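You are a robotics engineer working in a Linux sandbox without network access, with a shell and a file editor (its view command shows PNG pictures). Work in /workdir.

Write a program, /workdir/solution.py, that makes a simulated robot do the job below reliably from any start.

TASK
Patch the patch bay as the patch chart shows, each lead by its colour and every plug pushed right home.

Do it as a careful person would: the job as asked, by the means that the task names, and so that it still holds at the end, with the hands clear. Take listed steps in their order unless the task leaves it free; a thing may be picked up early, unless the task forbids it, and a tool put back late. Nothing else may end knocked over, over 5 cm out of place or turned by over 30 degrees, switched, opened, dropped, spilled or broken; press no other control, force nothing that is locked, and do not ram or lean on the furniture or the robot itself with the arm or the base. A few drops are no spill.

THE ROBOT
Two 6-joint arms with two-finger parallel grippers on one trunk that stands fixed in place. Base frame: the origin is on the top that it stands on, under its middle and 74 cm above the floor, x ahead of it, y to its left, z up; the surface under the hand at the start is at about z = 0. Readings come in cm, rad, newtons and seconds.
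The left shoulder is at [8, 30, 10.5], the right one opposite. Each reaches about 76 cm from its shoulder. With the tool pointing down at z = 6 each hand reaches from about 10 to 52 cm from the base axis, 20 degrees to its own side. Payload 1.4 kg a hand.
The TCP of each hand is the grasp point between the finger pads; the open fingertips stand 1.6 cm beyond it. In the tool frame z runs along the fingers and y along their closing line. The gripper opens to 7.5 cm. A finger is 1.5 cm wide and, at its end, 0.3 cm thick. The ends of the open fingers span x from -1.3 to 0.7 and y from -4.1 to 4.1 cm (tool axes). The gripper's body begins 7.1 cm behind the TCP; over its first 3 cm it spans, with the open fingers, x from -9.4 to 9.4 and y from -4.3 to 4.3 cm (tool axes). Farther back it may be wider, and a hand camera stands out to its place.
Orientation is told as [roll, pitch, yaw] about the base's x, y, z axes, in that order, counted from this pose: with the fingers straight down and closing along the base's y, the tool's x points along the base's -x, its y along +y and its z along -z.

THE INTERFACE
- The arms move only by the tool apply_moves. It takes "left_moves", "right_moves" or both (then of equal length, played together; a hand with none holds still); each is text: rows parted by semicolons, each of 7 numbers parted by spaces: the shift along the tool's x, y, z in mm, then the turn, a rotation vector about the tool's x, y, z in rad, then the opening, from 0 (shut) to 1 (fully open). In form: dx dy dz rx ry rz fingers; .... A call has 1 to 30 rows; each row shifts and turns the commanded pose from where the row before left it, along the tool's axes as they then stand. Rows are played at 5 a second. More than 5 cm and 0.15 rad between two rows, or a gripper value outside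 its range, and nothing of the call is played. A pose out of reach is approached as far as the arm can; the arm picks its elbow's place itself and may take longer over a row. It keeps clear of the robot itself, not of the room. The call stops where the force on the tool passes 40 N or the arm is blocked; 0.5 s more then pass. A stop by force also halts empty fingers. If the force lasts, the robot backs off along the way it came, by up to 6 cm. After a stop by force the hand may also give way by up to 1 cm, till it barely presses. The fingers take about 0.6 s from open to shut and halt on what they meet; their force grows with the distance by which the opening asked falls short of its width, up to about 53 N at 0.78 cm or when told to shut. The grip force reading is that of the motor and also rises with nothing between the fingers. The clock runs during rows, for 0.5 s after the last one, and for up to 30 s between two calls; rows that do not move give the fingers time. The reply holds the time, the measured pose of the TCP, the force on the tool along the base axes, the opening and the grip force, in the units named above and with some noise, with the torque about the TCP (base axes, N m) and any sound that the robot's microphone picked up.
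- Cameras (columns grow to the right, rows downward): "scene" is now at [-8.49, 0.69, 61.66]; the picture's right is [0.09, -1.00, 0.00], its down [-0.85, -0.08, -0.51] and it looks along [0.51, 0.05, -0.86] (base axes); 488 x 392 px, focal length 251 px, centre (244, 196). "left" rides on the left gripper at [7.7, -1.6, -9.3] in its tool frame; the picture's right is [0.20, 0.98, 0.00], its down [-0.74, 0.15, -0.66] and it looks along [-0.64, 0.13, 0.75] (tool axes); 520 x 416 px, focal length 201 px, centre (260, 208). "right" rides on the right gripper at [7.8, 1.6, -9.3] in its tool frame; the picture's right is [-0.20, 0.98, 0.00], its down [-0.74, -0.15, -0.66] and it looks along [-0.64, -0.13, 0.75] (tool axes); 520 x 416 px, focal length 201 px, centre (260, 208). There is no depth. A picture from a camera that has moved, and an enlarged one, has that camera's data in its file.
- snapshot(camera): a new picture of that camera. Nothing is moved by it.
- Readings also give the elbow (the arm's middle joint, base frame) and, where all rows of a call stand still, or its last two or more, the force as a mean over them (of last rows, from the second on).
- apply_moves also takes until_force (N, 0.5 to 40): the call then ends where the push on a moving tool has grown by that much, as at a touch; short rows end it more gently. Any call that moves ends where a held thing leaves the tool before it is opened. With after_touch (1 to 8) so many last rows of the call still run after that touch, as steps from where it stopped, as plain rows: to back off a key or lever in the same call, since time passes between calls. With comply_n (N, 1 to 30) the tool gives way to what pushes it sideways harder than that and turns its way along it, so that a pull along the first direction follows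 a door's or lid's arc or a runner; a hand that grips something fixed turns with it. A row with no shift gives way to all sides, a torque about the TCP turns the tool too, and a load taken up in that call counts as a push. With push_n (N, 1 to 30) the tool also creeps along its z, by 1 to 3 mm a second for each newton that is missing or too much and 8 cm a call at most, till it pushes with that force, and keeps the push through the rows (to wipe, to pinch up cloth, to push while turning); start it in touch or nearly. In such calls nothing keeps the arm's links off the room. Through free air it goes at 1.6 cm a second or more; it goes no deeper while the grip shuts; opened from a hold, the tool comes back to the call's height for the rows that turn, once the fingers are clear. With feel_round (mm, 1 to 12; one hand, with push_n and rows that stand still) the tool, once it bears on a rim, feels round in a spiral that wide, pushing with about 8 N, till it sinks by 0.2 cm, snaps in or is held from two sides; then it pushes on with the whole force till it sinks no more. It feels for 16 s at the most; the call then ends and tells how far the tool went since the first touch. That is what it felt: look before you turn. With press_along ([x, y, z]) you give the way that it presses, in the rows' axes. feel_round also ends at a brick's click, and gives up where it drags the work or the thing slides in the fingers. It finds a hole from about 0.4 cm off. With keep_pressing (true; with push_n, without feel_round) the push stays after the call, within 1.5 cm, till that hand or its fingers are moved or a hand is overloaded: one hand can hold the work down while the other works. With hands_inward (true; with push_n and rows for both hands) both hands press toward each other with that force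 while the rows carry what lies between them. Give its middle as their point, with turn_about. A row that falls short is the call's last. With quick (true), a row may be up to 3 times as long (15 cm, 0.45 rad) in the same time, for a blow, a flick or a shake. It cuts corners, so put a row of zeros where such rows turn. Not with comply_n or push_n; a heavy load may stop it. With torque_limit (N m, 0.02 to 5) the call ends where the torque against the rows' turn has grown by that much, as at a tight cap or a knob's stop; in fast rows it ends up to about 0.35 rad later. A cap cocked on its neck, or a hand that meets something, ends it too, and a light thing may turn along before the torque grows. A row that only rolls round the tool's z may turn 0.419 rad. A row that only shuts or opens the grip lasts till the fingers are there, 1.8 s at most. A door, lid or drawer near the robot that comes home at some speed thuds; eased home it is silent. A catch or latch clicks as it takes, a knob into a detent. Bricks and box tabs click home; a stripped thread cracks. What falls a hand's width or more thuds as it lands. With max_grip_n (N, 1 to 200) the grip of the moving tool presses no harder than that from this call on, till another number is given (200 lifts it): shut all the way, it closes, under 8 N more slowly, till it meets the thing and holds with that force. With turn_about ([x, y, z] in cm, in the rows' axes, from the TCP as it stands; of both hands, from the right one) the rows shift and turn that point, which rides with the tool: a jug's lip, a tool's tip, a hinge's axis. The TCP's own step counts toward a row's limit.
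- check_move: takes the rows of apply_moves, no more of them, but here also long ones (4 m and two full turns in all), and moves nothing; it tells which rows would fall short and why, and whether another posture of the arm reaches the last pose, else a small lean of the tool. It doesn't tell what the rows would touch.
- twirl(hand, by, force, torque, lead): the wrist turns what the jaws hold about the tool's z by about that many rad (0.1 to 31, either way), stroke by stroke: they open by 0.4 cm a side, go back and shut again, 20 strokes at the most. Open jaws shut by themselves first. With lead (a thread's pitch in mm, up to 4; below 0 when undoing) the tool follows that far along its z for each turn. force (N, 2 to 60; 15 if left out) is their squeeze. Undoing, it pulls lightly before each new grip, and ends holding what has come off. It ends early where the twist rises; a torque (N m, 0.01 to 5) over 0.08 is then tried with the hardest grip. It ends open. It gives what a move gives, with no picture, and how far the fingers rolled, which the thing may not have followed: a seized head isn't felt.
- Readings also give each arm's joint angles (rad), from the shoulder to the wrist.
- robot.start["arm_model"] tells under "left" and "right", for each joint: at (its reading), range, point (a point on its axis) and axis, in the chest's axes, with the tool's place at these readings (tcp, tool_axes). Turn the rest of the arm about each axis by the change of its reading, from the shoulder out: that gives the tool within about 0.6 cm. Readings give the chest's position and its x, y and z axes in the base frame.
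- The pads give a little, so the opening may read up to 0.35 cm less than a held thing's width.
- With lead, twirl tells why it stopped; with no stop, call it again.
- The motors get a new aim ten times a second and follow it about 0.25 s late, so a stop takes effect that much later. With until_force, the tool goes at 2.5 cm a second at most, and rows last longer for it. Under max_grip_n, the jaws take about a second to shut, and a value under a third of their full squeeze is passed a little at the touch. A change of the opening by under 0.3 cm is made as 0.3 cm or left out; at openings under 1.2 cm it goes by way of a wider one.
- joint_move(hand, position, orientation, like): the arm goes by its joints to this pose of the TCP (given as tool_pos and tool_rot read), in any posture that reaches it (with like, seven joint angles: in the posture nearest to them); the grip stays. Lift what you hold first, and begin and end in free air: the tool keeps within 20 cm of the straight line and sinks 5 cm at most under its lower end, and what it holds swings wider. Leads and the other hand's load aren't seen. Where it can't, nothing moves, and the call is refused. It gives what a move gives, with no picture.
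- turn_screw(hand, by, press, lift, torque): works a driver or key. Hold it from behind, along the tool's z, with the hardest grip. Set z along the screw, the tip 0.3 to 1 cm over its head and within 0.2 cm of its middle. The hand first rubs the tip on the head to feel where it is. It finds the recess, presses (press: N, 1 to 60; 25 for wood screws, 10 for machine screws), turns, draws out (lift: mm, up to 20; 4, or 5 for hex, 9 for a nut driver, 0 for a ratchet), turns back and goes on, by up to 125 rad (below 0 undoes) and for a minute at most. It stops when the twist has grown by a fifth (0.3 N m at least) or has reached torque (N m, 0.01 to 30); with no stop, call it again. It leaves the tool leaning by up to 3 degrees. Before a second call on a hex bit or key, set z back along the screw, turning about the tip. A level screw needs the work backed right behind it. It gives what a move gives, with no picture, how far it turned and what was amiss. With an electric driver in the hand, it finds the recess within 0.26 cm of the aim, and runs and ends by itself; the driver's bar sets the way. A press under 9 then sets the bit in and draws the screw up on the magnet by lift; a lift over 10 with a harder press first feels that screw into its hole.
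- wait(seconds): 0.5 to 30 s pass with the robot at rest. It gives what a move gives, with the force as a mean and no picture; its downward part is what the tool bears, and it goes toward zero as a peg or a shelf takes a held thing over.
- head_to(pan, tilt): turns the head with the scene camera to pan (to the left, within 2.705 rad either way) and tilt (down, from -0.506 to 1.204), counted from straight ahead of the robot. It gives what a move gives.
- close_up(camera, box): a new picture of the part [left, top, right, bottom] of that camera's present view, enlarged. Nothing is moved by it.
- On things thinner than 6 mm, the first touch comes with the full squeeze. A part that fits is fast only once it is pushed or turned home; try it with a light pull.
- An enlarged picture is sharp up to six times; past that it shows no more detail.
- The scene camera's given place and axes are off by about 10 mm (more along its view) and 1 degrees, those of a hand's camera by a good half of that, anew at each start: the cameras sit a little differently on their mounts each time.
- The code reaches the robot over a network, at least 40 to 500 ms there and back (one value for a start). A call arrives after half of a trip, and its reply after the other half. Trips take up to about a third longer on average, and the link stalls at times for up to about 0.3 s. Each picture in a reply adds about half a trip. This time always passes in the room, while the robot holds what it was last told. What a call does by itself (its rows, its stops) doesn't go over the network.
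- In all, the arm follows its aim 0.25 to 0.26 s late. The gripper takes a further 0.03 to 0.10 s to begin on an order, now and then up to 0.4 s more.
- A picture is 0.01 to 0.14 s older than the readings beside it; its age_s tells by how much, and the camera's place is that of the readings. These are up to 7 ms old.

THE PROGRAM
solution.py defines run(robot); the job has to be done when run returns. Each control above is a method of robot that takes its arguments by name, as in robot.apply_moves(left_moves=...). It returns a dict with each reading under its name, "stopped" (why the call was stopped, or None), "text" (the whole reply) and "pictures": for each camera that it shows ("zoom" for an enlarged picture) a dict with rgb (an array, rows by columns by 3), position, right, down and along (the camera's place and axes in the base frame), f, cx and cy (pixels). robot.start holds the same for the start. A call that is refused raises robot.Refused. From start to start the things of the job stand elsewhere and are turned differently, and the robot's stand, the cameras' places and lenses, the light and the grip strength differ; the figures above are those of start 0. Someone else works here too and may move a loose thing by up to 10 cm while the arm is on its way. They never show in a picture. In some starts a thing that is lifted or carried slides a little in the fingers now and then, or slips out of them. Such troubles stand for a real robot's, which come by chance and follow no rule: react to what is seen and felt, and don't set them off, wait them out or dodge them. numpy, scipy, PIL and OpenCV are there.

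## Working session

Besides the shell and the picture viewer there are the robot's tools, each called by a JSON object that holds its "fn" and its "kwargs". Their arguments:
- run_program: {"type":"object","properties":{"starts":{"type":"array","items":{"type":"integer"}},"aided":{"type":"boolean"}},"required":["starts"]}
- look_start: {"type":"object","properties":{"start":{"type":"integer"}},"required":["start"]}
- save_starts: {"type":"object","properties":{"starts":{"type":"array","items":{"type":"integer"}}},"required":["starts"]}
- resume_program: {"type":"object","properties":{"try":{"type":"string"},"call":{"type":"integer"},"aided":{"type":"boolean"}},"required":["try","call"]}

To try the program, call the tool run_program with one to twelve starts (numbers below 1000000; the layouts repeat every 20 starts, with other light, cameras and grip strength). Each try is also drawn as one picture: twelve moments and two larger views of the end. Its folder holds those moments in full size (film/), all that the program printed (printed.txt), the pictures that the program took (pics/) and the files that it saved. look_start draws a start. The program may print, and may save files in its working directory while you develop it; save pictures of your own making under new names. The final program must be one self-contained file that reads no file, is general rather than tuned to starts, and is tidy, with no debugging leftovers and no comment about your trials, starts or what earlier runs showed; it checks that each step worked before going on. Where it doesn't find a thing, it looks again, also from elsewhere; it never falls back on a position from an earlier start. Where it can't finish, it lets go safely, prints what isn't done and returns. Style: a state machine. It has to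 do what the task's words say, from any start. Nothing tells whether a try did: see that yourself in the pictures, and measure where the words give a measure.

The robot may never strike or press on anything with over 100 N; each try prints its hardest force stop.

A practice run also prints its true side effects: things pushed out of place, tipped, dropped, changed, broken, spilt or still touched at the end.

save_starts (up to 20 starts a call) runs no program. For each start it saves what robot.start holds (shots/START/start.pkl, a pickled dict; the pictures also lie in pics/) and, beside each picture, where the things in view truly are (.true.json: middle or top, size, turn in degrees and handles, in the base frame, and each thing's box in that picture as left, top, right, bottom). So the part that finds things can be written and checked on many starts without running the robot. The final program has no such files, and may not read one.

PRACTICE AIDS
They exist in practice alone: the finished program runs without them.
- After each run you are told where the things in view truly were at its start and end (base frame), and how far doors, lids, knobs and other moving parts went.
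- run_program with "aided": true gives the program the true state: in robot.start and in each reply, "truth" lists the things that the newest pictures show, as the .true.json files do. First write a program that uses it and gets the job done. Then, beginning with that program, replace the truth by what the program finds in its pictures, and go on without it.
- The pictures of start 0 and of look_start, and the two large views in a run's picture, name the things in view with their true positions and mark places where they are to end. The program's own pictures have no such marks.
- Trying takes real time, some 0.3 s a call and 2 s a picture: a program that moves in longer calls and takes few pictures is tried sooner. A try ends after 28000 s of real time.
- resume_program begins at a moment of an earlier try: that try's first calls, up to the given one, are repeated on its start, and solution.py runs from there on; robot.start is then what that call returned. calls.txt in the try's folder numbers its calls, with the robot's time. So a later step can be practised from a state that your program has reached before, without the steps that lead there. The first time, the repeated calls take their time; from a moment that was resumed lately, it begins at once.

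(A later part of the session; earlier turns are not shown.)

```bash
cd /workdir && ls runs | tail -8 && cat sm.py && cat v/dev.py && python sm.py 038 | cut -c1-260
```

```text
037_start50
037_start51
037_start53
037_start56
038_start64
038_start70
038_start72
038_start75
#!/usr/bin/env python3
"""one-line-per-pick summary of logs"""
import sys,glob,re
for d in sorted(glob.glob('/workdir/runs/%s_start*'%sys.argv[1])):
    try: L=open(d+'/log.txt').read().split('\n')
    except Exception: print(d,'no log'); continue
    print('##',d.split('/')[-1]); cur=''; pic=0; ok=0
    for l in L:
        w=l.split()
        if l.startswith('  pic'): pic=int(w[1])
        elif l.startswith('====='):
            if w[1]=='APPROACH':
                if cur: print(cur)
                cur=' t%.0f #%d %s'%(float(w[-1]),pic+1,w[2])
            elif w[1] in('FREE','SHIFT','OFFER','TAKE','ENTER','PRESS','REGRIP','REVISIT','SEARCH','DRAW','PULL','AIM'): cur+=' '+w[1][:2]+w[1][2]*(w[1][0]=='R')
            if w[1]=='ENTER': cur=cur[:-3]+'%s%s#%d EN'%(w[3][1:],w[4][:-1],pic+1)
        elif l.startswith('SETBACK'): cur+=' !!#%d '%pic+l[8:100]
        elif l.startswith('free'): cur+='(%s)'%w[-1]
        elif l.startswith('press'): cur+=' %s%s:%s'%(w[1],'s'*('snap' in l),w[-1])
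        elif l.startswith('released'): cur+=' OK '+w[1]; ok+=1
        elif l.startswith('jack') and cur.rstrip('.').endswith('EN'): cur+='.'
        elif l.startswith('NOTE'): cur+=' <'+l[5:]+'>'
    print(cur); print(' seated',ok)
import glob,json,sys,time,pickle,os
for f in sorted(glob.glob('/workdir/src/[a-y]_*.py')): exec(compile(open(f).read(),f,'exec'))
np.set_printoptions(precision=2,suppress=True,linewidth=200)
def load(path):
    path=path[:-4] if path.endswith('.png') else path
    d=json.load(open(path+'.json')); d['rgb']=cv2.imread(path+'.png')[:,:,::-1].copy(); return d
def bgr(v,g=1.0): return np.clip(v.rgb[:,:,::-1]*g,0,255).astype(np.uint8).copy()
def ip(p): return tuple(int(round(x*16)) for x in p)
def draw(im,v,p,col=(255,255,0),txt=True):
    for pr in (BARREL,PIN):
        c,_=outline(v,pr,p.centre,p.axis); cv2.polylines(im,[np.round(c*16).astype(np.int32)],True,col,1,cv2.LINE_AA,4)
    if txt: cv2.putText(im,'%.2f'%p.score,tuple(int(x) for x in v.project(p.centre)+8),0,0.4,col,1)
def mont(ims,cols,out='/workdir/v/a.png',sc=1):
    H=max(i.shape[0] for i in ims); W=max(i.shape[1] for i in ims); rows=-(-len(ims)//cols); M=np.zeros((rows*H,cols*W,3),np.uint8)
    for k,i in enumerate(ims): M[k//cols*H:k//cols*H+i.shape[0],k%cols*W:k%cols*W+i.shape[1]]=i if i.ndim==3 else i[...,None]
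    cv2.imwrite(out,cv2.resize(M,None,fx=sc,fy=sc,interpolation=cv2.INTER_AREA))
def marked(path):
    d=pickle.load(open(glob.glob(path+'*.pkl')[0],'rb')); v=View(d,d['tone'])
    d['plugs']=[Plug(*p) for p in d['plugs']]; d['panel']=d['panel'] and Pose(*d['panel'])
    return v,d
## 038_start64
 t15 #6 yellow FR(0.34) SH
 t61 #11 yellow OF TA <gap 1.65> DR
 t152 #25 yellow AI02#30 EN... PR 14:2.06 18s:3.02 OK 2.80 OF TA AI14#44 EN.... PR 14:2.02 18s:3.02 OK 2.83
 t263 #53 red OF TA DR
 t331 #63 red AI12#68 EN... PR 14:1.96 18s:3.09 OK 2.52 OF TA AI00#80 EN... PR 14:1.99 18s:3.04 OK 2.42
 t440 #88 blue OF TA !!#98 TAKE a move was cut short: stopped in row 13 (left hand): the arm was blocked; the commanded <recover park a move was cut short: stopped in row 2 (left hand)> DR
 t530 #102 blue AI01#107 EN................. PR 14:1.92 18s:3.09 OK 2.48 OF TA AI10#136 EN.... PR 14:1.98 18s:3.06 OK 2.55
 t683 #145 white OF TA !!#158 TAKE the right hand doesn't get round the white plug OF TA DR
 t827 #173 white AI05#178 EN.... PR 14:1.96 18s:3.06 OK 2.67 OF TA !!#189 TAKE a move was cut short: stopped in row 7 (left hand): the arm was blocked (forearm on som <recover back_off a move was cut short: stopped in row 4 (left hand)> AI13#193 EN... PR 14:2.
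 t952 #201 green SH
 t978 #206 green OF TA DR
 t1056 #222 green AI04#227 EN....................... !!#255 ENTER the green plug doesn't find its jack AI !!#263 AIM the hand's camera doesn't find the panel AI !!#271 AIM the hand's camera doesn't find the panel AI04#279 EN................. PR 14:1.95 REG !!#
 seated 8
## 038_start70
 t14 #6 yellow OF TA DR
 t82 #16 yellow AI02#21 EN... PR 14:2.08 18s:3.02 OK 2.66 OF TA AI14#33 EN... PR 14:2.01 18s:3.10 OK 2.72
 t178 #41 red OF TA DR
 t241 #51 red !!#50 APPROACH the red plug lies where the left hand cannot take it DR
 t266 #54 red !!#53 APPROACH the red plug lies where the left hand cannot take it DR
 t292 #57 red AI12#62 EN... PR 14:1.95 18s:3.09 OK 2.69 OF TA AI00#74 EN....... PR 14:2.22 18s:3.08 OK 2.34
 t404 #87 green OF TA DR
 t466 #98 green AI11#103 EN......... PR 14:2.00 18s:3.02 OK 2.64 OF TA AI04#124 EN.... PR 14:1.99 18s:3.00 OK 2.56
 t583 #133 blue OF TA DR
 t649 #142 blue !!#141 APPROACH the blue plug lies where the left hand cannot take it DR
 t673 #145 blue !!#144 APPROACH the blue plug lies where the left hand cannot take it DR
 t698 #148 blue !!#147 APPROACH the blue plug lies where the left hand cannot take it DR
 t723 #151 blue AI01#158 EN.. !!#161 ENTER the blue plug has left the fingers OF TA DR
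 t814 #169 blue !!#168 APPROACH the blue plug lies where the left hand cannot take it DR
 t839 #172 blue !!#171 APPROACH the blue plug lies where the left hand cannot take it
 seated 6
## 038_start72
 t14 #6 yellow OF TA DR
 t84 #16 yellow AI02#21 EN.... PR 14:2.05 18s:3.02 OK 2.67 OF TA AI14#35 EN... PR 14:2.05 18s:3.02 OK 2.69
 t185 #43 red OF TA DR
 t249 #53 red AI12#58 EN........... PR 14:2.05 18s:3.00 OK 2.70 OF TA AI00#80 EN... PR 14:2.03 18s:3.03 OK 3.17
 t368 #88 green OF TA DR
 t433 #98 green !!#97 APPROACH the green plug lies where the right hand cannot take it DR
 t458 #101 green !!#100 APPROACH the green plug lies where the right hand cannot take it DR
 t482 #104 green AI11#113 EN... PR 14:2.05 18s:3.00 OK 2.78 OF TA AI04#130 EN.... PR 14:2.02 18:2.98 22:3.01 REG PR 14:2.75 18:2.33 22s:3.02 OK 2.53
 t634 #146 white OF TA DR
 t704 #157 white !!#159 PICK the white plug isn't under the hand DR
 t752 #163 white !!#162 APPROACH the white plug lies where the left hand cannot take it DR
 t776 #166 white AI05#175 EN.... PR 14:2.07 18s:4.00 OK 4.19 OF TA AI13#189 EN... PR 14:2.08 18s:2.55 OK 2.30
 t888 #197 blue OF TA DR
 t979 #209 blue AI !!#218 AIM the hand's camera doesn't find the panel AI !!#226 AIM the hand's camera doesn't find the panel AI01#230 EN... PR 14:2.00 18s:3.00 OK 2.61 OF TA AI !!#246 AIM the hand's camera doesn't find the panel AI10#256 EN... PR 14:2.08 18s:
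 seated 10
## 038_start75
 t14 #6 green FR(0.22) SH
 t60 #11 green OF TA DR
 t160 #30 green !!#29 APPROACH the green plug lies where the right hand cannot take it DR
 t187 #33 green !!#34 APPROACH the green plug lies where the right hand cannot take it DR
 t233 #38 green !!#37 APPROACH the green plug lies where the right hand cannot take it DR
 t259 #41 green !!#42 APPROACH the green plug lies where the right hand cannot take it DR
 t304 #46 green !!#47 APPROACH the green plug lies where the right hand cannot take it
 t348 #51 green OF TA !!#55 TAKE a move was cut short: stopped in row 13 (left hand): the arm was blocked; the commanded <recover back_off a move was cut short: stopped in row 4 (left hand)> DR
 t424 #59 green AI04#64 EN... PR 14:1.98 18s:3.01 OK 2.54 OF TA AI11#77 EN... PR 14:2.02 18s:3.00 OK 2.51
 t532 #85 red OF TA !!#89 TAKE a move was cut short: stopped in row 10 (left hand): the arm was blocked (forearm on so <recover back_off a move was cut short: stopped in row 4 (left hand)> DR
 t608 #93 red AI12#98 EN....... PR 14:1.79 18s:3.07 OK 2.61 OF TA AI00#118 EN... PR 14:2.03 18s:3.01 OK 2.38
 t742 #126 yellow OF TA DR
 t807 #136 yellow !!#135 APPROACH the yellow plug lies where the right hand cannot take it
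 seated 4
```

```bash
cd /workdir && cat v/hang.py; for s in 64 70 72 75; do echo == $s; grep -E "^(draw|drawn|SETBACK APP|grasp)" runs/038_start$s/log.txt | cut -c1-200; done
```

```text
import sys,glob,re,os
out=[]
d=sys.argv[1]
L=open(d+'/log.txt').read().split('\n')
for i,l in enumerate(L):
    if l.startswith('draw '):
        pics=[x.split()[1] for x in L[i:i+12] if x.startswith('  pic')]
        dr=[x for x in L[i:i+14] if x.startswith('drawn')]
        print(pics[:3],l,dr)
== 64
grasp False -2.60 right [ 18.09 -21.14   1.56] [ 0.15 -0.25 -0.96] 2.80 bias [0. 0. 0.]
grasp False -2.60 right [ 18.09 -21.14   1.56] [ 0.15 -0.25 -0.96] 2.80 bias [-1.2   1.02 -0.  ]
grasp False -2.20 right [ 18.08 -21.15   1.57] [ 0.16 -0.24 -0.96] 2.80 bias [-1.22  0.92  0.  ]
grasp True -3.10 right [ 21.79 -27.8    1.6 ] [ 0.  0. -1.] 2.20 bias [0. 0. 0.]
grasp True -3.10 right [ 21.79 -27.8    1.6 ] [ 0.  0. -1.] 2.20 bias [-0.57  1.46 -0.  ]
grasp True -3.10 right [ 21.79 -27.85   1.5 ] [ 0.02  0.06 -1.  ] 2.20 bias [-0.64  1.01  0.  ]
draw [19.86 -6.62 33.6 ] -70 [20.   21.35  7.74] -90 [ 0.   -0.71 -0.71] likely [21.5  3.   0.7]
drawn [-1.48 -2.57  0.  ] -15
grasp True -2.80 right [18.95 -3.58  1.6 ] [ 0.  0. -1.] 2.20 bias [0. 0. 0.]
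grasp True -2.80 right [17.68 -2.28  1.6 ] [ 0.  0. -1.] 2.20 bias [0. 0. 0.]
grasp True -2.80 right [17.56 -2.31  1.51] [ 0.01  0.07 -1.  ] 2.20 bias [-0.07 -0.15  0.  ]
grasp True -2.70 left [40.27 21.25  1.6 ] [ 0.  0. -1.] 2.20 bias [0. 0. 0.]
grasp True -2.70 left [40.27 21.25  1.6 ] [ 0.  0. -1.] 2.20 bias [-1.2   0.99 -0.  ]
grasp True -2.70 left [40.3  21.03  2.01] [-0.07  0.01 -1.  ] 2.20 bias [-0.63  1.03  0.  ]
draw [15.83 18.52 33.52] 70 [15.73 -9.23  7.74] 40 [ 0.54  0.45 -0.71] likely [17.5  9.   0.7]
drawn [ 5.64  0.91 -0.  ] 22
grasp True -3.00 left [21.55 13.74  1.6 ] [ 0.  0. -1.] 2.20 bias [0. 0. 0.]
grasp True -3.00 left [21.55 13.74  1.6 ] [ 0.  0. -1.] 2.20 bias [0.13 2.02 0.  ]
grasp True -2.90 left [21.45 13.61  2.05] [-0.03  0.07 -1.  ] 2.20 bias [0.21 1.59 0.  ]
grasp True -1.80 left [18.43 19.02  1.6 ] [ 0.  0. -1.] 2.20 bias [0. 0. 0.]
grasp True -1.10 left [18.62 20.25  1.59] [-0.04 -0.17 -0.98] 2.20 bias [-0.21 -0.05 -0.  ]
grasp True -2.00 left [18.5  18.84  1.93] [-0.06 -0.   -1.  ] 2.20 bias [-0.39  1.15  0.  ]
grasp True -1.90 left [18.47 18.94  1.77] [-0.03 -0.   -1.  ] 2.20 bias [-0.23  1.52 -0.  ]
draw [16.61  2.66 33.6 ] 70 [ 24.   -24.35   7.74] 90 [ 0.    0.71 -0.71] likely [20.84 -6.61  0.7 ]
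drawn [-10.42   6.21   0.  ] 22
grasp True 0.20 left [8.25 2.93 1.62] [-0.39 -0.04 -0.92] 2.20 bias [0. 0. 0.]
grasp True 0.20 left [8.25 2.93 1.62] [-0.39 -0.04 -0.92] 2.20 bias [ 0.92  1.83 -0.  ]
grasp True 0.10 left [8.17 2.85 1.66] [-0.4  -0.03 -0.91] 2.20 bias [0.97 1.55 0.  ]
grasp True -2.40 left [21.6  29.31  1.58] [-0.19  0.08 -0.98] 2.20 bias [0. 0. 0.]
grasp True -2.80 left [21.74 30.01  1.59] [-0.09 -0.15 -0.98] 2.20 bias [-0.82  0.95 -0.  ]
grasp True -2.90 left [21.7  29.5   2.19] [-0.19  0.09 -0.98] 2.20 bias [-1.17  0.02  0.  ]
grasp True -2.70 left [21.75 29.48  1.99] [-0.25  0.12 -0.96] 2.20 bias [-0.89  0.77 -0.  ]
draw [21.11 11.66 33.6 ] 70 [ 13.66 -15.09   7.74] 15 [ 0.68  0.18 -0.71] likely [20.16  2.39  0.7 ]
drawn [ 3.96  4.29 -0.  ] -15
grasp True -2.60 left [26.19 10.28  1.6 ] [ 0.  0. -1.] 2.20 bias [0. 0. 0.]
grasp True -2.60 left [26.19 10.28  1.6 ] [ 0.  0. -1.] 2.20 bias [-0.05  1.81  0.  ]
grasp True -2.60 left [26.2  10.25  1.73] [ 0.01  0.02 -1.  ] 2.20 bias [-0.08  1.41  0.  ]
grasp False -3.00 right [ 23.82 -37.99   1.6 ] [ 0.  0. -1.] 2.80 bias [0. 0. 0.]
grasp False -3.00 right [ 23.82 -38.03   1.6 ] [ 0.  0. -1.] 2.80 bias [ 0.22 -0.29 -0.  ]
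grasp False -3.00 right [ 23.82 -38.01   1.61] [ 0.01 -0.   -1.  ] 2.80 bias [-0.02 -0.23  0.  ]
grasp True -2.10 left [ 18.68 -15.97   1.59] [-0.07 -0.16 -0.98] 2.20 bias [0. 0. 0.]
grasp True -2.10 left [ 18.99 -13.88   1.8 ] [ 0.06 -0.02 -1.  ] 2.20 bias [0. 0. 0.]
grasp True 0.20 left [ 21.25 -15.6    2.29] [-0.07 -0.16 -0.98] 2.20 bias [0. 0. 0.]
grasp True -2.10 left [ 19.36 -14.19   1.76] [ 0.07 -0.03 -1.  ] 2.20 bias [0. 0. 0.]
grasp True -2.10 left [ 19.37 -14.16   1.77] [ 0.07 -0.03 -1.  ] 2.20 bias [0.49 0.13 0.  ]
draw [19.07 14.57 33.52] 70 [ 11.86 -12.11   7.81] 40 [ 0.38  0.32 -0.87] likely [18.16  5.39  0.7 ]
drawn [-1.7  12.52  0.  ] 15
grasp True -2.60 left [16.61 21.96  1.58] [-0.17  0.1  -0.98] 2.20 bias [0. 0. 0.]
grasp True -2.60 left [16.61 21.96  1.58] [-0.17  0.1  -0.98] 2.20 bias [-0.06  1.59 -0.  ]
grasp True -2.80 left [16.8  21.98  1.93] [-0.17  0.07 -0.98] 2.20 bias [-0.06  1.38  0.  ]
== 70
grasp True -2.80 right [ 36.49 -21.88   1.6 ] [ 0.  0. -1.] 2.20 bias [0. 0. 0.]
grasp True -2.80 right [ 36.49 -21.88   1.6 ] [ 0.  0. -1.] 2.20 bias [0.03 0.25 0.  ]
grasp True -2.80 right [ 36.49 -22.14   1.59] [ 0.01  0.   -1.  ] 2.20 bias [-0.15  0.24  0.  ]
draw [12.72 -8.64 33.6 ] -85 [20.   18.35  7.74] -90 [ 0.   -0.71 -0.71] likely [16.84  0.61  0.7 ]
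drawn [-0.76 -0.68  0.  ] -15
grasp True -2.80 right [14.01 -3.66  1.6 ] [ 0.  0. -1.] 2.20 bias [0. 0. 0.]
grasp True -2.80 right [14.01 -3.66  1.6 ] [ 0.  0. -1.] 2.20 bias [-0.    0.55 -0.  ]
grasp True -2.80 right [13.95 -3.65  1.54] [ 0.01  0.02 -1.  ] 2.20 bias [-0.09  0.58  0.  ]
grasp True -2.80 left [35.15 22.8   1.6 ] [ 0.  0. -1.] 2.20 bias [0. 0. 0.]
grasp True -2.80 left [35.33 22.29  1.6 ] [ 0.  0. -1.] 2.20 bias [ 0.57  0.02 -0.  ]
grasp True -2.80 left [35.23 22.53  1.6 ] [ 0.  0. -1.] 2.20 bias [ 0.65 -0.01  0.  ]
draw [13.83 18.52 33.52] 70 [13.73 -9.23  7.74] 40 [ 0.54  0.45 -0.71] likely [15.5  9.   0.7]
drawn [ 4.95 -7.06  0.  ] -30
SETBACK APPROACH the red plug lies where the left hand cannot take it
draw [13.96 15.5  33.52] 85 [ 13.66 -12.09   7.74] 15 [ 0.68  0.18 -0.71] likely [15.5  6.   0.7]
drawn [ 6.02 -8.36 -0.  ] -30
SETBACK APPROACH the red plug lies where the left hand cannot take it
draw [12.72  8.64 33.6 ] 85 [ 20.   -18.35   7.74] 90 [ 0.    0.71 -0.71] likely [16.84 -0.61  0.7 ]
drawn [ 3.85 -4.21  0.  ] -30
grasp True -0.10 left [21.47 -0.73  1.55] [ 0.33 -0.09 -0.94] 2.20 bias [0. 0. 0.]
grasp True -0.10 left [21.47 -0.73  1.55] [ 0.33 -0.09 -0.94] 2.20 bias [ 0.54  0.3  -0.  ]
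grasp True -0.50 left [21.23 -0.67  1.57] [ 0.33 -0.1  -0.94] 2.20 bias [0.74 0.25 0.  ]
grasp True -2.80 right [ 16.73 -23.18   1.58] [-0.2   0.05 -0.98] 2.20 bias [0. 0. 0.]
grasp True -2.80 right [ 16.73 -23.18   1.58] [-0.2   0.05 -0.98] 2.20 bias [-0.11  0.53 -0.  ]
grasp True -2.80 right [ 16.72 -23.19   1.58] [-0.2   0.05 -0.98] 2.20 bias [-0.09  0.58  0.  ]
draw [12.72 -8.64 33.6 ] -85 [20.   18.35  7.74] -90 [ 0.   -0.71 -0.71] likely [16.84  0.61  0.7 ]
drawn [-3.32 -5.66 -0.  ] -7
grasp True -3.00 right [11.93 -8.88  1.6 ] [ 0.  0. -1.] 2.20 bias [0. 0. 0.]
grasp True -3.00 right [11.93 -8.88  1.6 ] [ 0.  0. -1.] 2.20 bias [-0.01  0.84  0.  ]
grasp True -3.00 right [12.08 -8.96  1.55] [ 0.01  0.02 -1.  ] 2.20 bias [-0.01  0.73  0.  ]
grasp True -2.70 left [22.29 33.03  1.58] [-0.21  0.03 -0.98] 2.20 bias [0. 0. 0.]
grasp True -2.70 left [22.29 33.03  1.58] [-0.21  0.03 -0.98] 2.20 bias [ 0.51  0.19 -0.  ]
grasp True -2.90 left [22.23 33.19  1.7 ] [-0.12  0.02 -0.99] 2.20 bias [0.28 0.19 0.  ]
draw [13.83 18.52 33.52] 70 [13.73 -9.23  7.74] 40 [ 0.54  0.45 -0.71] likely [15.5  9.   0.7]
drawn [-11.44  -3.01   0.  ] 38
SETBACK APPROACH the blue plug lies where the left hand cannot take it
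draw [13.96 15.5  33.52] 85 [ 13.66 -12.09   7.74] 15 [ 0.68  0.18 -0.71] likely [15.5  6.   0.7]
drawn [-8.03 -1.9   0.  ] 22
SETBACK APPROACH the blue plug lies where the left hand cannot take it
draw [12.72  8.64 33.6 ] 85 [ 20.   -18.35   7.74] 90 [ 0.    0.71 -0.71] likely [16.84 -0.61  0.7 ]
drawn [-9.55 -2.13 -0.  ] 15
SETBACK APPROACH the blue plug lies where the left hand cannot take it
draw [13.83 18.52 33.52] 70 [13.73 -9.23  7.74] 40 [ 0.54  0.45 -0.71] likely [15.5  9.   0.7]
drawn [-6.53 -0.33  0.  ] 8
grasp True -2.80 left [ 8.59 12.71  1.58] [-0.18  0.08 -0.98] 2.20 bias [0. 0. 0.]
grasp True -2.80 left [ 8.59 12.71  1.58] [-0.18  0.08 -0.98] 2.20 bias [ 0.42  0.43 -0.  ]
grasp True -2.80 left [ 8.44 12.7   1.58] [-0.19  0.07 -0.98] 2.20 bias [0.49 0.37 0.  ]
draw [15.83 18.52 33.52] 70 [15.73 -9.23  7.74] 40 [ 0.54  0.45 -0.71] likely [17.5  9.   0.7]
drawn [ -3.77 -10.     0.  ] -135
SETBACK APPROACH the blue plug lies where the left hand cannot take it
draw [13.96 15.5  33.52] 85 [ 13.66 -12.09   7.74] 15 [ 0.68  0.18 -0.71] likely [15.5  6.   0.7]
drawn [-3.6 -9.7  0. ] -135
SETBACK APPROACH the blue plug lies where the left hand cannot take it
== 72
grasp True -2.90 right [ 30.46 -22.95   1.6 ] [ 0.  0. -1.] 2.20 bias [0. 0. 0.]
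grasp True -2.90 right [ 30.46 -22.95   1.6 ] [ 0.  0. -1.] 2.20 bias [ 0.43  0.24 -0.  ]
grasp True -2.90 right [ 30.49 -22.95   1.76] [-0.03 -0.01 -1.  ] 2.20 bias [0.61 0.24 0.  ]
draw [ 19.07 -17.57  33.52] -70 [11.86  9.11  7.81] -40 [ 0.38 -0.32 -0.87] likely [18.16 -8.39  0.7 ]
drawn [ 6.8  -4.85  0.  ] 22
grasp True -2.30 right [ 27.25 -16.72   1.55] [ 0.27  0.21 -0.94] 2.20 bias [0. 0. 0.]
grasp True -2.30 right [ 27.25 -16.72   1.55] [ 0.27  0.21 -0.94] 2.20 bias [ 0.59 -0.4  -0.  ]
grasp True -2.40 right [ 27.3  -16.7    1.55] [ 0.13  0.12 -0.98] 2.20 bias [0.58 0.03 0.  ]
grasp True -2.90 left [29.52 24.75  1.6 ] [ 0.  0. -1.] 2.20 bias [0. 0. 0.]
grasp True -2.90 left [29.52 24.75  1.6 ] [ 0.  0. -1.] 2.20 bias [ 0.05  0.54 -0.  ]
grasp True -2.90 left [29.53 24.77  1.64] [-0.01  0.   -1.  ] 2.20 bias [0.32 0.79 0.  ]
draw [12.72  8.64 33.6 ] 85 [ 20.   -18.35   7.74] 90 [ 0.    0.71 -0.71] likely [16.84 -0.61  0.7 ]
drawn [-4.48  6.17  0.  ] 0
grasp True -3.00 left [11.29  9.57  1.6 ] [ 0.  0. -1.] 2.20 bias [0. 0. 0.]
grasp True -3.00 left [11.29  9.57  1.6 ] [ 0.  0. -1.] 2.20 bias [ 1.14  0.37 -0.  ]
grasp True -3.00 left [11.36  9.63  1.5 ] [ 0.01 -0.05 -1.  ] 2.20 bias [1.3  0.66 0.  ]
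grasp True -1.80 right [ 16.63 -26.97   1.62] [-0.25 -0.3  -0.92] 2.20 bias [0. 0. 0.]
grasp True -1.50 right [ 16.55 -27.49   1.62] [-0.21 -0.33 -0.92] 2.20 bias [ 0.57 -0.57 -0.  ]
grasp True -2.00 right [ 16.62 -27.55   1.89] [-0.27 -0.16 -0.95] 2.20 bias [ 0.79 -0.18  0.  ]
draw [ 19.07 -17.57  33.52] -70 [11.86  9.11  7.81] -40 [ 0.38 -0.32 -0.87] likely [18.16 -8.39  0.7 ]
drawn [-10.41   8.38   0.  ] 8
SETBACK APPROACH the green plug lies where the right hand cannot take it
draw [ 19.07 -17.57  33.52] -70 [11.86  9.11  7.81] -40 [ 0.38 -0.32 -0.87] likely [18.16 -8.39  0.7 ]
drawn [-8.38  6.7   0.  ] 15
SETBACK APPROACH the green plug lies where the right hand cannot take it
draw [14.61 -5.66 33.6 ] -70 [22.   21.35  7.74] -90 [ 0.   -0.71 -0.71] likely [18.84  3.61  0.7 ]
drawn [-5.55  2.92 -0.  ] 0
grasp True -2.90 right [12.22  2.53  1.6 ] [ 0.  0. -1.] 2.20 bias [0. 0. 0.]
grasp True -2.90 right [12.75  2.42  1.6 ] [ 0.  0. -1.] 2.20 bias [ 1.3  -0.83  0.  ]
grasp True -2.90 right [12.7   2.43  1.61] [-0. -0. -1.] 2.20 bias [ 1.26 -0.16  0.  ]
grasp True -2.80 left [16.91 41.19  1.59] [ 0.04  0.17 -0.98] 2.20 bias [0. 0. 0.]
grasp True -2.60 left [17.16 41.68  1.58] [-0.03  0.2  -0.98] 2.20 bias [-0.2   0.38 -0.  ]
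grasp True -2.80 left [16.95 41.39  1.55] [ 0.07  0.16 -0.98] 2.20 bias [-0.21  0.35  0.  ]
draw [12.72  8.64 33.6 ] 85 [ 20.   -18.35   7.74] 90 [ 0.    0.71 -0.71] likely [16.84 -0.61  0.7 ]
drawn [-3.32  3.8   0.  ] 52
grasp True -2.40 left [9.84 4.88 1.58] [-0.16 -0.12 -0.98] 2.20 bias [0. 0. 0.]
grasp True -2.30 left [9.59 4.56 1.55] [-0.09 -0.33 -0.94] 2.20 bias [ 0.98  0.79 -0.  ]
grasp True -2.30 left [9.6  4.79 1.61] [ 0.01 -0.36 -0.93] 2.20 bias [1.05 0.67 0.  ]
grasp True -2.30 left [9.6  4.79 1.61] [ 0.01 -0.36 -0.93] 2.20 bias [1.05 0.67 0.  ]
draw [13.83 18.52 33.52] 70 [13.73 -9.23  7.74] 40 [ 0.54  0.45 -0.71] likely [15.5  9.   0.7]
drawn [-5.16  7.14  0.  ] -165
SETBACK APPROACH the white plug lies where the left hand cannot take it
draw [14.61  2.66 33.6 ] 70 [ 22.   -24.35   7.74] 90 [ 0.    0.71 -0.71] likely [18.84 -6.61  0.7 ]
drawn [-5.09  1.26  0.  ] 15
grasp True -2.50 left [11.81 -1.68  1.59] [-0.15 -0.09 -0.98] 2.20 bias [0. 0. 0.]
grasp True -2.50 left [11.81 -1.68  1.59] [-0.15 -0.09 -0.98] 2.20 bias [ 1.19  0.39 -0.  ]
grasp True -2.50 left [11.72 -1.73  1.58] [-0.15 -0.09 -0.98] 2.20 bias [1.07 0.58 0.  ]
grasp True -1.80 left [15.71 19.16  1.6 ] [ 0.  0. -1.] 2.20 bias [0. 0. 0.]
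grasp True -1.80 left [15.71 19.16  1.6 ] [ 0.  0. -1.] 2.20 bias [ 0.56  0.97 -0.  ]
grasp True -1.90 left [15.41 19.27  1.61] [ 0.  0. -1.] 2.20 bias [0.66 0.77 0.  ]
grasp True -1.90 left [15.41 19.27  1.61] [ 0.  0. -1.] 2.20 bias [0.66 0.77 0.  ]
grasp True -1.70 left [15.76 16.92  1.71] [ 0.01  0.02 -1.  ] 2.20 bias [0. 0. 0.]
grasp True -1.50 left [15.71 16.96  1.6 ] [ 0.  0. -1.] 2.20 bias [ 0.14  0.63 -0.  ]
draw [14.61  2.66 33.6 ] 70 [ 22.   -24.35   7.74] 90 [ 0.    0.71 -0.71] likely [18.84 -6.61  0.7 ]
drawn [0.37 6.43 0.  ] -23
grasp True -2.80 left [19.76  3.93  1.6 ] [ 0.  0. -1.] 2.20 bias [0. 0. 0.]
grasp True -2.80 left [19.76  3.93  1.6 ] [ 0.  0. -1.] 2.20 bias [ 0.7   0.77 -0.  ]
grasp True -2.80 left [19.55  3.95  1.59] [-0.   -0.01 -1.  ] 2.20 bias [1.07 0.51 0.  ]
== 75
grasp False -3.00 right [ 24.26 -26.13   1.6 ] [ 0.  0. -1.] 2.80 bias [0. 0. 0.]
grasp False -3.00 right [ 24.26 -26.13   1.6 ] [ 0.  0. -1.] 2.80 bias [-0.16 -0.31  0.  ]
grasp False -3.00 right [ 24.26 -26.13   1.6 ] [-0. -0. -1.] 2.80 bias [-0.43 -0.38  0.  ]
grasp True -2.60 right [ 31.73 -29.26   1.6 ] [ 0.05 -0.09 -0.99] 2.20 bias [0. 0. 0.]
grasp True -2.60 right [ 31.73 -29.26   1.6 ] [ 0.05 -0.09 -0.99] 2.20 bias [-0.38  0.34 -0.  ]
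grasp True -2.70 right [ 31.59 -29.33   1.61] [ 0.05 -0.09 -0.99] 2.20 bias [-0.8   0.48  0.  ]
draw [12.72 -8.64 33.6 ] -85 [20.   18.35  7.74] -90 [ 0.   -0.71 -0.71] likely [16.84  0.61  0.7 ]
drawn [-9.33 -3.46  0.  ] -60
SETBACK APPROACH the green plug lies where the right hand cannot take it
draw [49.51  7.62 33.52] -55 [30.01 26.99  7.83] -40 [ 0.2  -0.17 -0.97] likely [44.23 14.27  0.7 ]
drawn [0. 0. 0.] 0
grasp True -0.70 right [47.01 11.05  1.6 ] [ 0.17  0.31 -0.93] 2.20 bias [0. 0. 0.]
SETBACK APPROACH the green plug lies where the right hand cannot take it
draw [12.72 -8.64 33.6 ] -85 [20.   18.35  7.74] -90 [ 0.   -0.71 -0.71] likely [16.84  0.61  0.7 ]
drawn [-9.75 -3.45  0.  ] -60
SETBACK APPROACH the green plug lies where the right hand cannot take it
draw [49.51  7.62 33.52] -55 [30.01 26.99  7.83] -40 [ 0.2  -0.17 -0.97] likely [44.23 14.27  0.7 ]
drawn [0. 0. 0.] 0
grasp True -0.70 right [47.01 11.05  1.6 ] [ 0.17  0.31 -0.93] 2.20 bias [0. 0. 0.]
SETBACK APPROACH the green plug lies where the right hand cannot take it
draw [12.72 -8.64 33.6 ] -85 [20.   18.35  7.74] -90 [ 0.   -0.71 -0.71] likely [16.84  0.61  0.7 ]
drawn [0. 0. 0.] 0
grasp True -3.10 right [15.79 -3.3   1.6 ] [-0.03 -0.1  -0.99] 2.20 bias [0. 0. 0.]
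SETBACK APPROACH the green plug lies where the right hand cannot take it
grasp True -3.10 left [ 7.11 12.93  1.6 ] [ 0.  0. -1.] 2.20 bias [0. 0. 0.]
grasp True -3.10 left [ 7.11 12.93  1.6 ] [ 0.  0. -1.] 2.20 bias [0.34 1.02 0.  ]
grasp True -3.00 left [ 7.04 12.79  1.67] [-0.01  0.01 -1.  ] 2.20 bias [0.64 0.81 0.  ]
draw [15.86 12.62 33.6 ] 70 [ 15.66 -15.09   7.74] 15 [ 0.68  0.18 -0.71] likely [17.5  3.   0.7]
drawn [-2.25 -5.34 -0.  ] 60
grasp True -1.60 left [11.81  0.01  1.55] [-0.17 -0.3  -0.94] 2.20 bias [0. 0. 0.]
grasp True -0.40 left [11.62 -0.5   1.59] [-0.23 -0.27 -0.93] 2.20 bias [-0.32  0.66  0.  ]
grasp True -0.90 left [11.67 -0.33  1.88] [-0.19 -0.29 -0.94] 2.20 bias [0.25 0.46 0.  ]
grasp True -2.90 left [25.04 15.44  1.6 ] [ 0.  0. -1.] 2.20 bias [0. 0. 0.]
grasp True -2.90 left [25.04 15.44  1.6 ] [ 0.  0. -1.] 2.20 bias [-0.75  0.7   0.  ]
grasp True -2.90 left [25.01 15.47  1.57] [ 0.01  0.01 -1.  ] 2.20 bias [-0.86  0.61  0.  ]
draw [15.83 18.52 33.52] 70 [15.73 -9.23  7.74] 40 [ 0.54  0.45 -0.71] likely [17.5  9.   0.7]
drawn [-4.98 -1.96 -0.  ] -8
grasp True -2.70 left [13.21 11.13  1.59] [-0.17  0.02 -0.98] 2.20 bias [0. 0. 0.]
grasp True -2.70 left [13.21 11.13  1.59] [-0.17  0.02 -0.98] 2.20 bias [-0.11  0.87  0.  ]
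grasp True -2.80 left [12.92 11.15  1.75] [-0.17  0.04 -0.98] 2.20 bias [0.   0.57 0.  ]
grasp True -2.80 right [ 36.67 -27.21   1.6 ] [ 0.  0. -1.] 2.20 bias [0. 0. 0.]
grasp True -2.80 right [ 36.67 -27.21   1.6 ] [ 0.  0. -1.] 2.20 bias [-0.5  -0.37  0.  ]
grasp True -2.80 right [ 36.63 -27.1    1.57] [ 0.01  0.   -1.  ] 2.20 bias [-0.42 -0.32  0.  ]
draw [12.72 -8.64 33.6 ] -85 [20.   18.35  7.74] -90 [ 0.   -0.71 -0.71] likely [16.84  0.61  0.7 ]
drawn [ 6.33 -7.25  0.  ] 15
SETBACK APPROACH the yellow plug lies where the right hand cannot take it
```

```bash
cd /workdir && cat v/t31.py; cat v/t27.py; cat ed.py; grep -n "cut short" -B8 runs/038_start75/log.txt | cut -c1-220 | head -60
```

```text
exec(open('/workdir/v/dev.py').read())
class A: pass
G=A(); G.side=1; T=A(); T.side=-1; T.pose=parked(-1); G.gap=T.gap=2.5; G.opening=0.33; G.load=T.load=None
room=Room({1:G,-1:T}); room.edges=[(42,0),(-90,0)]; room.board=Pose(np.array([57.,0,13.5]),turn([0,.45,0])); room.bay=Pose(np.array([31.,0,5.8]),np.eye(3))
for p,yaw in (((19.8,-5,13),-90),((21.8,-2.5,12.8),-90),((15,-5,12.5),-78),((15,-5,12.5),-102),((24,14,13),-90),((18,13,13),-102)):
    a=Pose(np.array(p,float),tool_axes(yaw,75)); b=ready(1); t=time.time()
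    w=next(routes(room,G,a,b)); t=time.time()-t
    print(p,yaw,'start %.1f'%room.clearance(1,a,2.5),'route %.1f'%min(room.clearance(1,x,2.5) for x in w),len(w),'zmax %.0f xmax %.0f'%(max(x.p[2] for x in w),max(x.p[0] for x in w)),'%.1fs'%t)
    qa,qb=joints_for(1,a),joints_for(1,b); arc=[links(1,qa+s*(qb-qa))[1] for s in np.linspace(0,1,12)]
    print('   arc %.1f'%min(room.clearance(1,x,2.5) for x in arc),[x.p.round(0).tolist() for x in arc[::2]])
exec(open('/workdir/v/dev.py').read())
class A: pass
out=[]
for n in range(20):
    f='/workdir/v/bay%d.pkl'%n
    if not os.path.exists(f):
        st=pickle.load(open(f'shots/{n}/start.pkl','rb')); pic=st['pictures']['scene']; v=View(pic,white_balance(pic))
        pickle.dump(tuple(level_pose(search_panel(v,blank_print(),[Pose(np.array([32, 0, PANEL_Z]), about_z(a)) for a in range(-45, 46, 3)],16)[0])),open(f,'wb'))
    bay=Pose(*pickle.load(open(f,'rb'))); yaw=bearing(bay.R[:,0])
    st=pickle.load(open(f'shots/{n}/start.pkl','rb')); pic=st['pictures']['scene']; v=View(pic,white_balance(pic)); E=[(42,0),(-60,0)]
    for side in (1,-1):
        T=A(); T.side=-side; G=A(); G.side=side; G.pose=parked(side); G.gap=T.gap=1.3; G.load=None; T.load=HELD; T.pose=parked(-side)
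        room=Room({side:G,-side:T}); room.edges=E; room.board=Pose(np.array([57.,0,13.5]),turn([0,.45,0]))
        room.bay=bay
        held=Plug(np.array([-PIN_GRIP,0,0.9]),np.array([1.,0,0]),1)
        t0=time.time(); m=meeting(room,side,held,np.array([35,25*side,0]),False); T.pose=barrel_hold(placed(held,m.give),m.yaw); end=m.give.p*[1,1,0]+0.7*UP; t1=time.time()
        try:
            (h,low,p),b=drawing_way(room,T,[]); e=b.centre; t2=time.time()
            cl=[min(room.clearance(T.side,x,1.3,HELD) for x in w) for w in (sweep(T.side,T.pose,h,1),sweep(T.side,h,low,1.5),sweep(T.side,low,p,1.5))]
            print(n,side,'bay',room.bay.p[:2].round(0),round(yaw),'hang',h.p.round(0),round(bearing(h.R[:,2])),'low',round(bearing(-low.R[:,0])),round(np.degrees(np.arccos(-low.R[2,2]))),'end',p.p.round(0),round(bearing(-p.R[:,0])),round(np.degrees(np.arccos(-p.R[2,2]))),'B',e[:2].round(0),round(float(room.from_bay(e)),1),np.round(cl,1),'%.1f'%(t2-t1))
        except Setback as x: print(n,side,x)
def sub(f,*pairs):
    p='/workdir/src/'+f; s=open(p).read()
    for a,b in zip(pairs[::2],pairs[1::2]):
        assert s.count(a)==1,(f,s.count(a),a[:70])
        s=s.replace(a,b)
    open(p,'w').write(s)
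def block(f,start,end,new):
    p='/workdir/src/'+f; s=open(p).read(); assert s.count(start)==1,(f,start,s.count(start))
    i=s.index(start); j=len(s) if end is None else s.index(end,i+1)
    open(p,'w').write(s[:i]+new+s[j:])
279-  mv 386.2 r [ 12.11 -12.8   16.93] lag [0.14 0.24 0.39] F [ 0 -1 -2] gap 3.50
280-sight (0.94 0.94 0.89 0.93) [ 0.06 -0.03 -0.11] [ 0.17  0.17 -0.97]
281-  pic 55 offer
282-offer [ 0.18 -0.23  0.65] [ 0.51 -0.    0.86]
283-  mv 388.3 r [ 12.2  -12.82  16.94] lag [0.05 0.23 0.3 ] F [ 0 -2 -1] gap 1.27
284-  mv 389.7 l [ 13.54 -11.84  11.38] lag [ 0.24 -0.02 -0.14] F [0 0 2] gap 2.51
285-  mv 391.4 l [15.03 -4.95 12.5 ] lag [-0.1   0.3  -0.28] F [ 0 -4  0] gap 2.51
286-  mv 395.0 l [18.93  2.31 22.49] lag [ 8.7  26.82  2.68] F [ 2 -1  4] gap 2.51 the left forearm leant on something, up to 35 N stops so far: 1 stopped in row 13 (left hand): the arm was blocked; the commanded pose is
287:SETBACK TAKE a move was cut short: stopped in row 13 (left hand): the arm was blocked; the commanded pose is now the measured one
288-===== RECOVER green None 395.00
289-  mv 395.9 l [18.91  2.3  22.48] lag [0.02 0.01 0.01] F [ 1 -1  3] gap 2.51 stops so far: 1
290-  mv 397.1 l [18.91  2.3  22.47] lag [0.02 0.01 0.02] F [ 1 -2  2] gap 2.51 stops so far: 1
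291-  mv 398.6 l [18.37  4.54 21.45] lag [-0.25  2.39  3.87] F [ 0 -2  0] gap 2.51 the left forearm leant on something, up to 26 N stops so far: 2 stopped in row 4 (left hand): the arm was blocked; the commanded pose is 
292:NOTE recover back_off a move was cut short: stopped in row 4 (left hand)
--
466-  mv 569.9 r [ 12.3  -13.2   17.06] lag [-0.11  0.31  0.59] F [-3 -1 -2] gap 3.45 stops so far: 2
467-sight (0.92 0.91 0.91 0.57) [ 0.06 -0.06 -0.1 ] [ 0.19  0.26 -0.95]
468-  pic 89 offer
469-offer [0.11 0.02 0.43] [0.43 0.01 0.9 ]
470-  mv 572.0 r [ 12.27 -13.19  17.06] lag [0.03 0.18 0.34] F [-2 -2  0] gap 1.27 stops so far: 2
471-  mv 573.3 l [ 13.49 -12.03  11.51] lag [ 0.36 -0.26  0.4 ] F [0 4 0] gap 2.51 stops so far: 2
472-  mv 575.0 l [14.99 -5.49 12.5 ] lag [-0.01  0.63 -0.13] F [ 2 -4  0] gap 2.51 stops so far: 2
473-  mv 578.1 l [16.74 -1.56 24.75] lag [10.89 30.69  0.42] F [ 0 -1  2] gap 2.51 the left forearm leant on something, up to 19 N stops so far: 3 stopped in row 10 (left hand): the arm was blocked (forearm on something 
474:SETBACK TAKE a move was cut short: stopped in row 10 (left hand): the arm was blocked (forearm on something outside); the commanded pose is now the measured one
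475-===== RECOVER red (1 1) 578.10
476-  mv 579.0 l [16.72 -1.58 24.78] lag [ 0.02  0.02 -0.03] F [ 0 -1  1] gap 2.51 stops so far: 3
477-  mv 580.2 l [16.72 -1.58 24.78] lag [ 0.02  0.02 -0.03] F [ 0 -1  0] gap 2.51 stops so far: 3
478-  mv 581.7 l [17.23  0.94 23.45] lag [-0.4   2.54  3.27] F [2 0 1] gap 2.51 the left forearm leant on something, up to 37 N stops so far: 4 stopped in row 4 (left hand): the arm was blocked; the commanded pose is now
479:NOTE recover back_off a move was cut short: stopped in row 4 (left hand)
```

```bash
cd /workdir && cat v/mock.py; cat src/e_chart.py | sed -n 60,96p
```

```text
"""dry run of the state machine: kinematic robot, perception replaced by a toy world"""
exec(open('/workdir/v/dev.py').read())
import random
LOG=[]
note=lambda *a,**k:LOG.append(' '.join(_fmt(x) for x in a))
mark=note_move=lambda *a,**k:None
class Refused(Exception): pass
class Mock:
    Refused=Refused
    def __init__(s,n,seed,fail):
        s.start=pickle.load(open('/workdir/shots/%d/start.pkl'%n,'rb')); s.r=dict(s.start); s.r['text']=''; s.r['stopped']=None; s.rnd=random.Random(seed); s.fail=fail; s.pose={}
        for h in('left','right'): s.pose[h]=Pose(np.array(s.r[h+'_tool_pos']),Rotation.from_euler('xyz',s.r[h+'_tool_rot']).as_matrix()@FINGERS_DOWN)
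        s.J=None
    def bad(s): return s.rnd.random()<s.fail
    def apply_moves(s,**k):
        s.r=dict(s.r); n={len(t.split(';')) for t in k.values()}; assert len(n)==1; s.r['clock']+=0.2*n.pop()+0.7
        for key,text in k.items():
            h=key[:-6]; p,R=s.pose[h]; rows=np.array([[float(x) for x in r.split()] for r in text.split(';')]); assert len(rows)<=30
            for r in rows:
                assert np.linalg.norm(r[:3])<=50 and np.linalg.norm(r[3:6])<=0.15 and 0<=r[6]<=1
                p=p+R@r[:3]/10; R=R@turn(r[3:6])
            s.pose[h]=Pose(p,R)
            s.r[h+'_tool_pos']=list(p); s.r[h+'_tool_rot']=list(Rotation.from_matrix(R@FINGERS_DOWN).as_euler('xyz'))
            J=s.J; want=rows[-1,6]*7.5
            if want>0: s.r[h+'_finger_gap']=want
            elif s.r[h+'_finger_gap']>1.7: s.r[h+'_finger_gap']=0.0 if s.bad() else 0.5 if J.giver.hand==h and J.by_pin and STATE[0]=='PICK' else 1.25
        s.r['text']='' if s.bad() or s.bad() or s.bad() else 'snap' if STATE[0]=='PRESS' else ''; s.r['stopped']='the force' if s.rnd.random()<s.fail/10 else None
        return s.r
    def check_move(s,**k): return {'text':'' if s.bad() else 'every row is in reach'}
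    def head_to(s,**k): return s.r
    def joint_move(s,**k): raise Refused('no')
    def snapshot(s,camera): return {'pictures':s.start['pictures']}
    def close_up(s,camera,box): return {'pictures':{'zoom':s.start['pictures'][camera]}}
STATE=['']
def note(*a):
    if a[0]=='=====': STATE[0]=a[1]; SEEN[a[1]]+=1
    LOG.append(' '.join(_fmt(x) for x in a))
SEEN=Counter()
calibrate=lambda arm:True
_in_step=in_step
STAT=[]
LIKELY=[None]
_dw=drawing_way
def drawing_way(*a):
    r=_dw(*a); LIKELY[0]=r[1]; return r
def in_step(ways):
    w=_in_step(ways); (a,pa),(b,pb)=w.items()
    ap=min(Figure(a.side,x,1.3,a.load).apart(Figure(b.side,y,1.3,b.load)) for x,y in zip(pa,pb))
    sp=max(np.linalg.norm(rear(placed(a.load,x))-rear(placed(b.load,y))) for x,y in zip(pa,pb))
    note('instep',len(pa),ap,sp); STAT.append((ap,sp)); return w
def go(n,seed,fail):
    global lying_plugs,sight_lying,sight_offered,match_patches
    m=Mock(n,seed,fail); J=m.J=Patcher(m)
    T=json.load(open(glob.glob('/workdir/shots/%d/pics/*scene*.true.json'%n)[0]))['things']
    P=[(t['name'].split()[0],Plug(np.array(t['centre'])-1.05*heading(ang(t)),heading(ang(t)),0.9)) for t in T if t['name'].endswith(' plug')]
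    def lp(view,room,colour,near=None,reach=np.inf):
        L=[p for c,p in P if c==colour]
        if colour==J.colour and J.taker.load is not None: L=[LIKELY[0]._replace(score=0.9)]
        return [] if m.bad() else L
    lying_plugs=lp
    sight_lying=lambda arm,c,g:None if m.bad() else g
    sight_offered=lambda arm,c,g,r:None if m.bad() else g
    def fb(self,print_,patches,last=None):
        f='/workdir/v/bay%d.pkl'%n
        if not os.path.exists(f):
            poses = [Pose(np.array([32, 0, PANEL_Z]), about_z(a)) for a in range(-45, 46, 3)]
            pickle.dump(tuple(level_pose(search_panel(self.look(), blank_print(), poses, 16)[0])),open(f,'wb'))
        return Pose(*pickle.load(open(f,'rb'))),self.lens
    Head.find_bay=fb
    match_patches=lambda *a:(0,0,np.array([0.9 if m.rnd.random()<0.01 else 0.1]))
    Head.read_chart=lambda self:({'red':(0,2),'blue':(1,0),'yellow':(2,4),'green':(4,1),'white':(5,3)},Pose(np.array([58.,0,13.5]),turn([0,.45,0])))
    def meas(self): self.views=[1]; self.seen=True
    Held.measure=meas
    Target.search=lambda self:not m.bad()
    def look(self,held=None):
        if held: held.seen=not m.bad()
        return not m.bad()
    Target.look=look
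    J.run(); open('/tmp/mock%d.log'%n,'w').write('\n'.join(LOG)); LOG.clear(); return m.r['clock']
def ang(t):
    a=[v for k,v in t.items() if 'turn' in k or 'yaw' in k][0]-90
    return a if np.cos(np.radians(a))<0 else a+180
if __name__=='__main__':
    print_=print
    for n in eval(sys.argv[1]):
        out=[]; print=lambda *a:out.append(' '.join(map(str,a))); t=time.time()
        c=go(n,n,float(sys.argv[2])); print_(n,round(c),'%.0fs'%(time.time()-t),out[-1][:150], Counter(o[:60] for o in out[1:-1]).most_common(4))
    print_(SEEN); print_(np.percentile(STAT,[0,5,50,95,100],axis=0).T)
    """The pixel around which the chart's colours gather, beyond the bay."""
    v, u = np.indices(view.grey.shape)
    rays = view.rays(np.dstack([u, v]))
    beyond = (rays[..., 2] > -0.05) | (view.eye[0] - view.eye[2] * rays[..., 0] / np.minimum(rays[..., 2], -0.05) > 60)
    near = [cv2.GaussianBlur(view.likeness(colour) * beyond, (0, 0), 16) for colour in HUES]
    together = np.prod(near, axis=0)
    return np.array(np.unravel_index(together.argmax(), together.shape)[::-1], float)


def table_edge(view, sign):
    """How far the table reaches on one side, as y = a + b * x; far away if no edge is in view."""
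    x = np.arange(16.0, 52.0)
    best, edge = 0.1, (90.0 * sign, 0.0)
    for slope in np.arange(-0.2, 0.21, 0.02):
        starts = sign * np.arange(34, 70, 0.25) - 34 * slope
        line = np.dstack(np.broadcast_arrays(x, starts[:, None] + slope * x, 0))
        inner, outer = (sample(view.grey, view.project(line + [0, sign * d, 0])) for d in (-0.7, 0.7))
        drop = np.percentile(inner - outer, 35, axis=1)
        if drop.max() > best:
            best, edge = drop.max(), (starts[drop.argmax()], slope)
    return edge


def finger_tips(view, other, down):
    """The pixels of both fingertips' ends, from left to right; `other` shows the fingers elsewhere."""
    darker = cv2.GaussianBlur(other.grey - view.grey, (0, 0), 1.0)
    level = max(np.percentile(darker, 96), 0.4)
    count, labels, stats, _ = cv2.connectedComponentsWithStats((darker > 0.45 * level).astype(np.uint8))
    tips = []
    for label in 1 + np.argsort(-stats[1:, cv2.CC_STAT_AREA])[:2]:
        pixels = np.argwhere(labels == label)[:, ::-1]
        depth = pixels @ down
        end = pixels[depth < depth.min() + 0.01 * view.f]
        tips.append(end.mean(axis=0) - (np.mean(end @ down) - depth.min()) * down)
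    return sorted(tips, key=lambda tip: tip[0])
```

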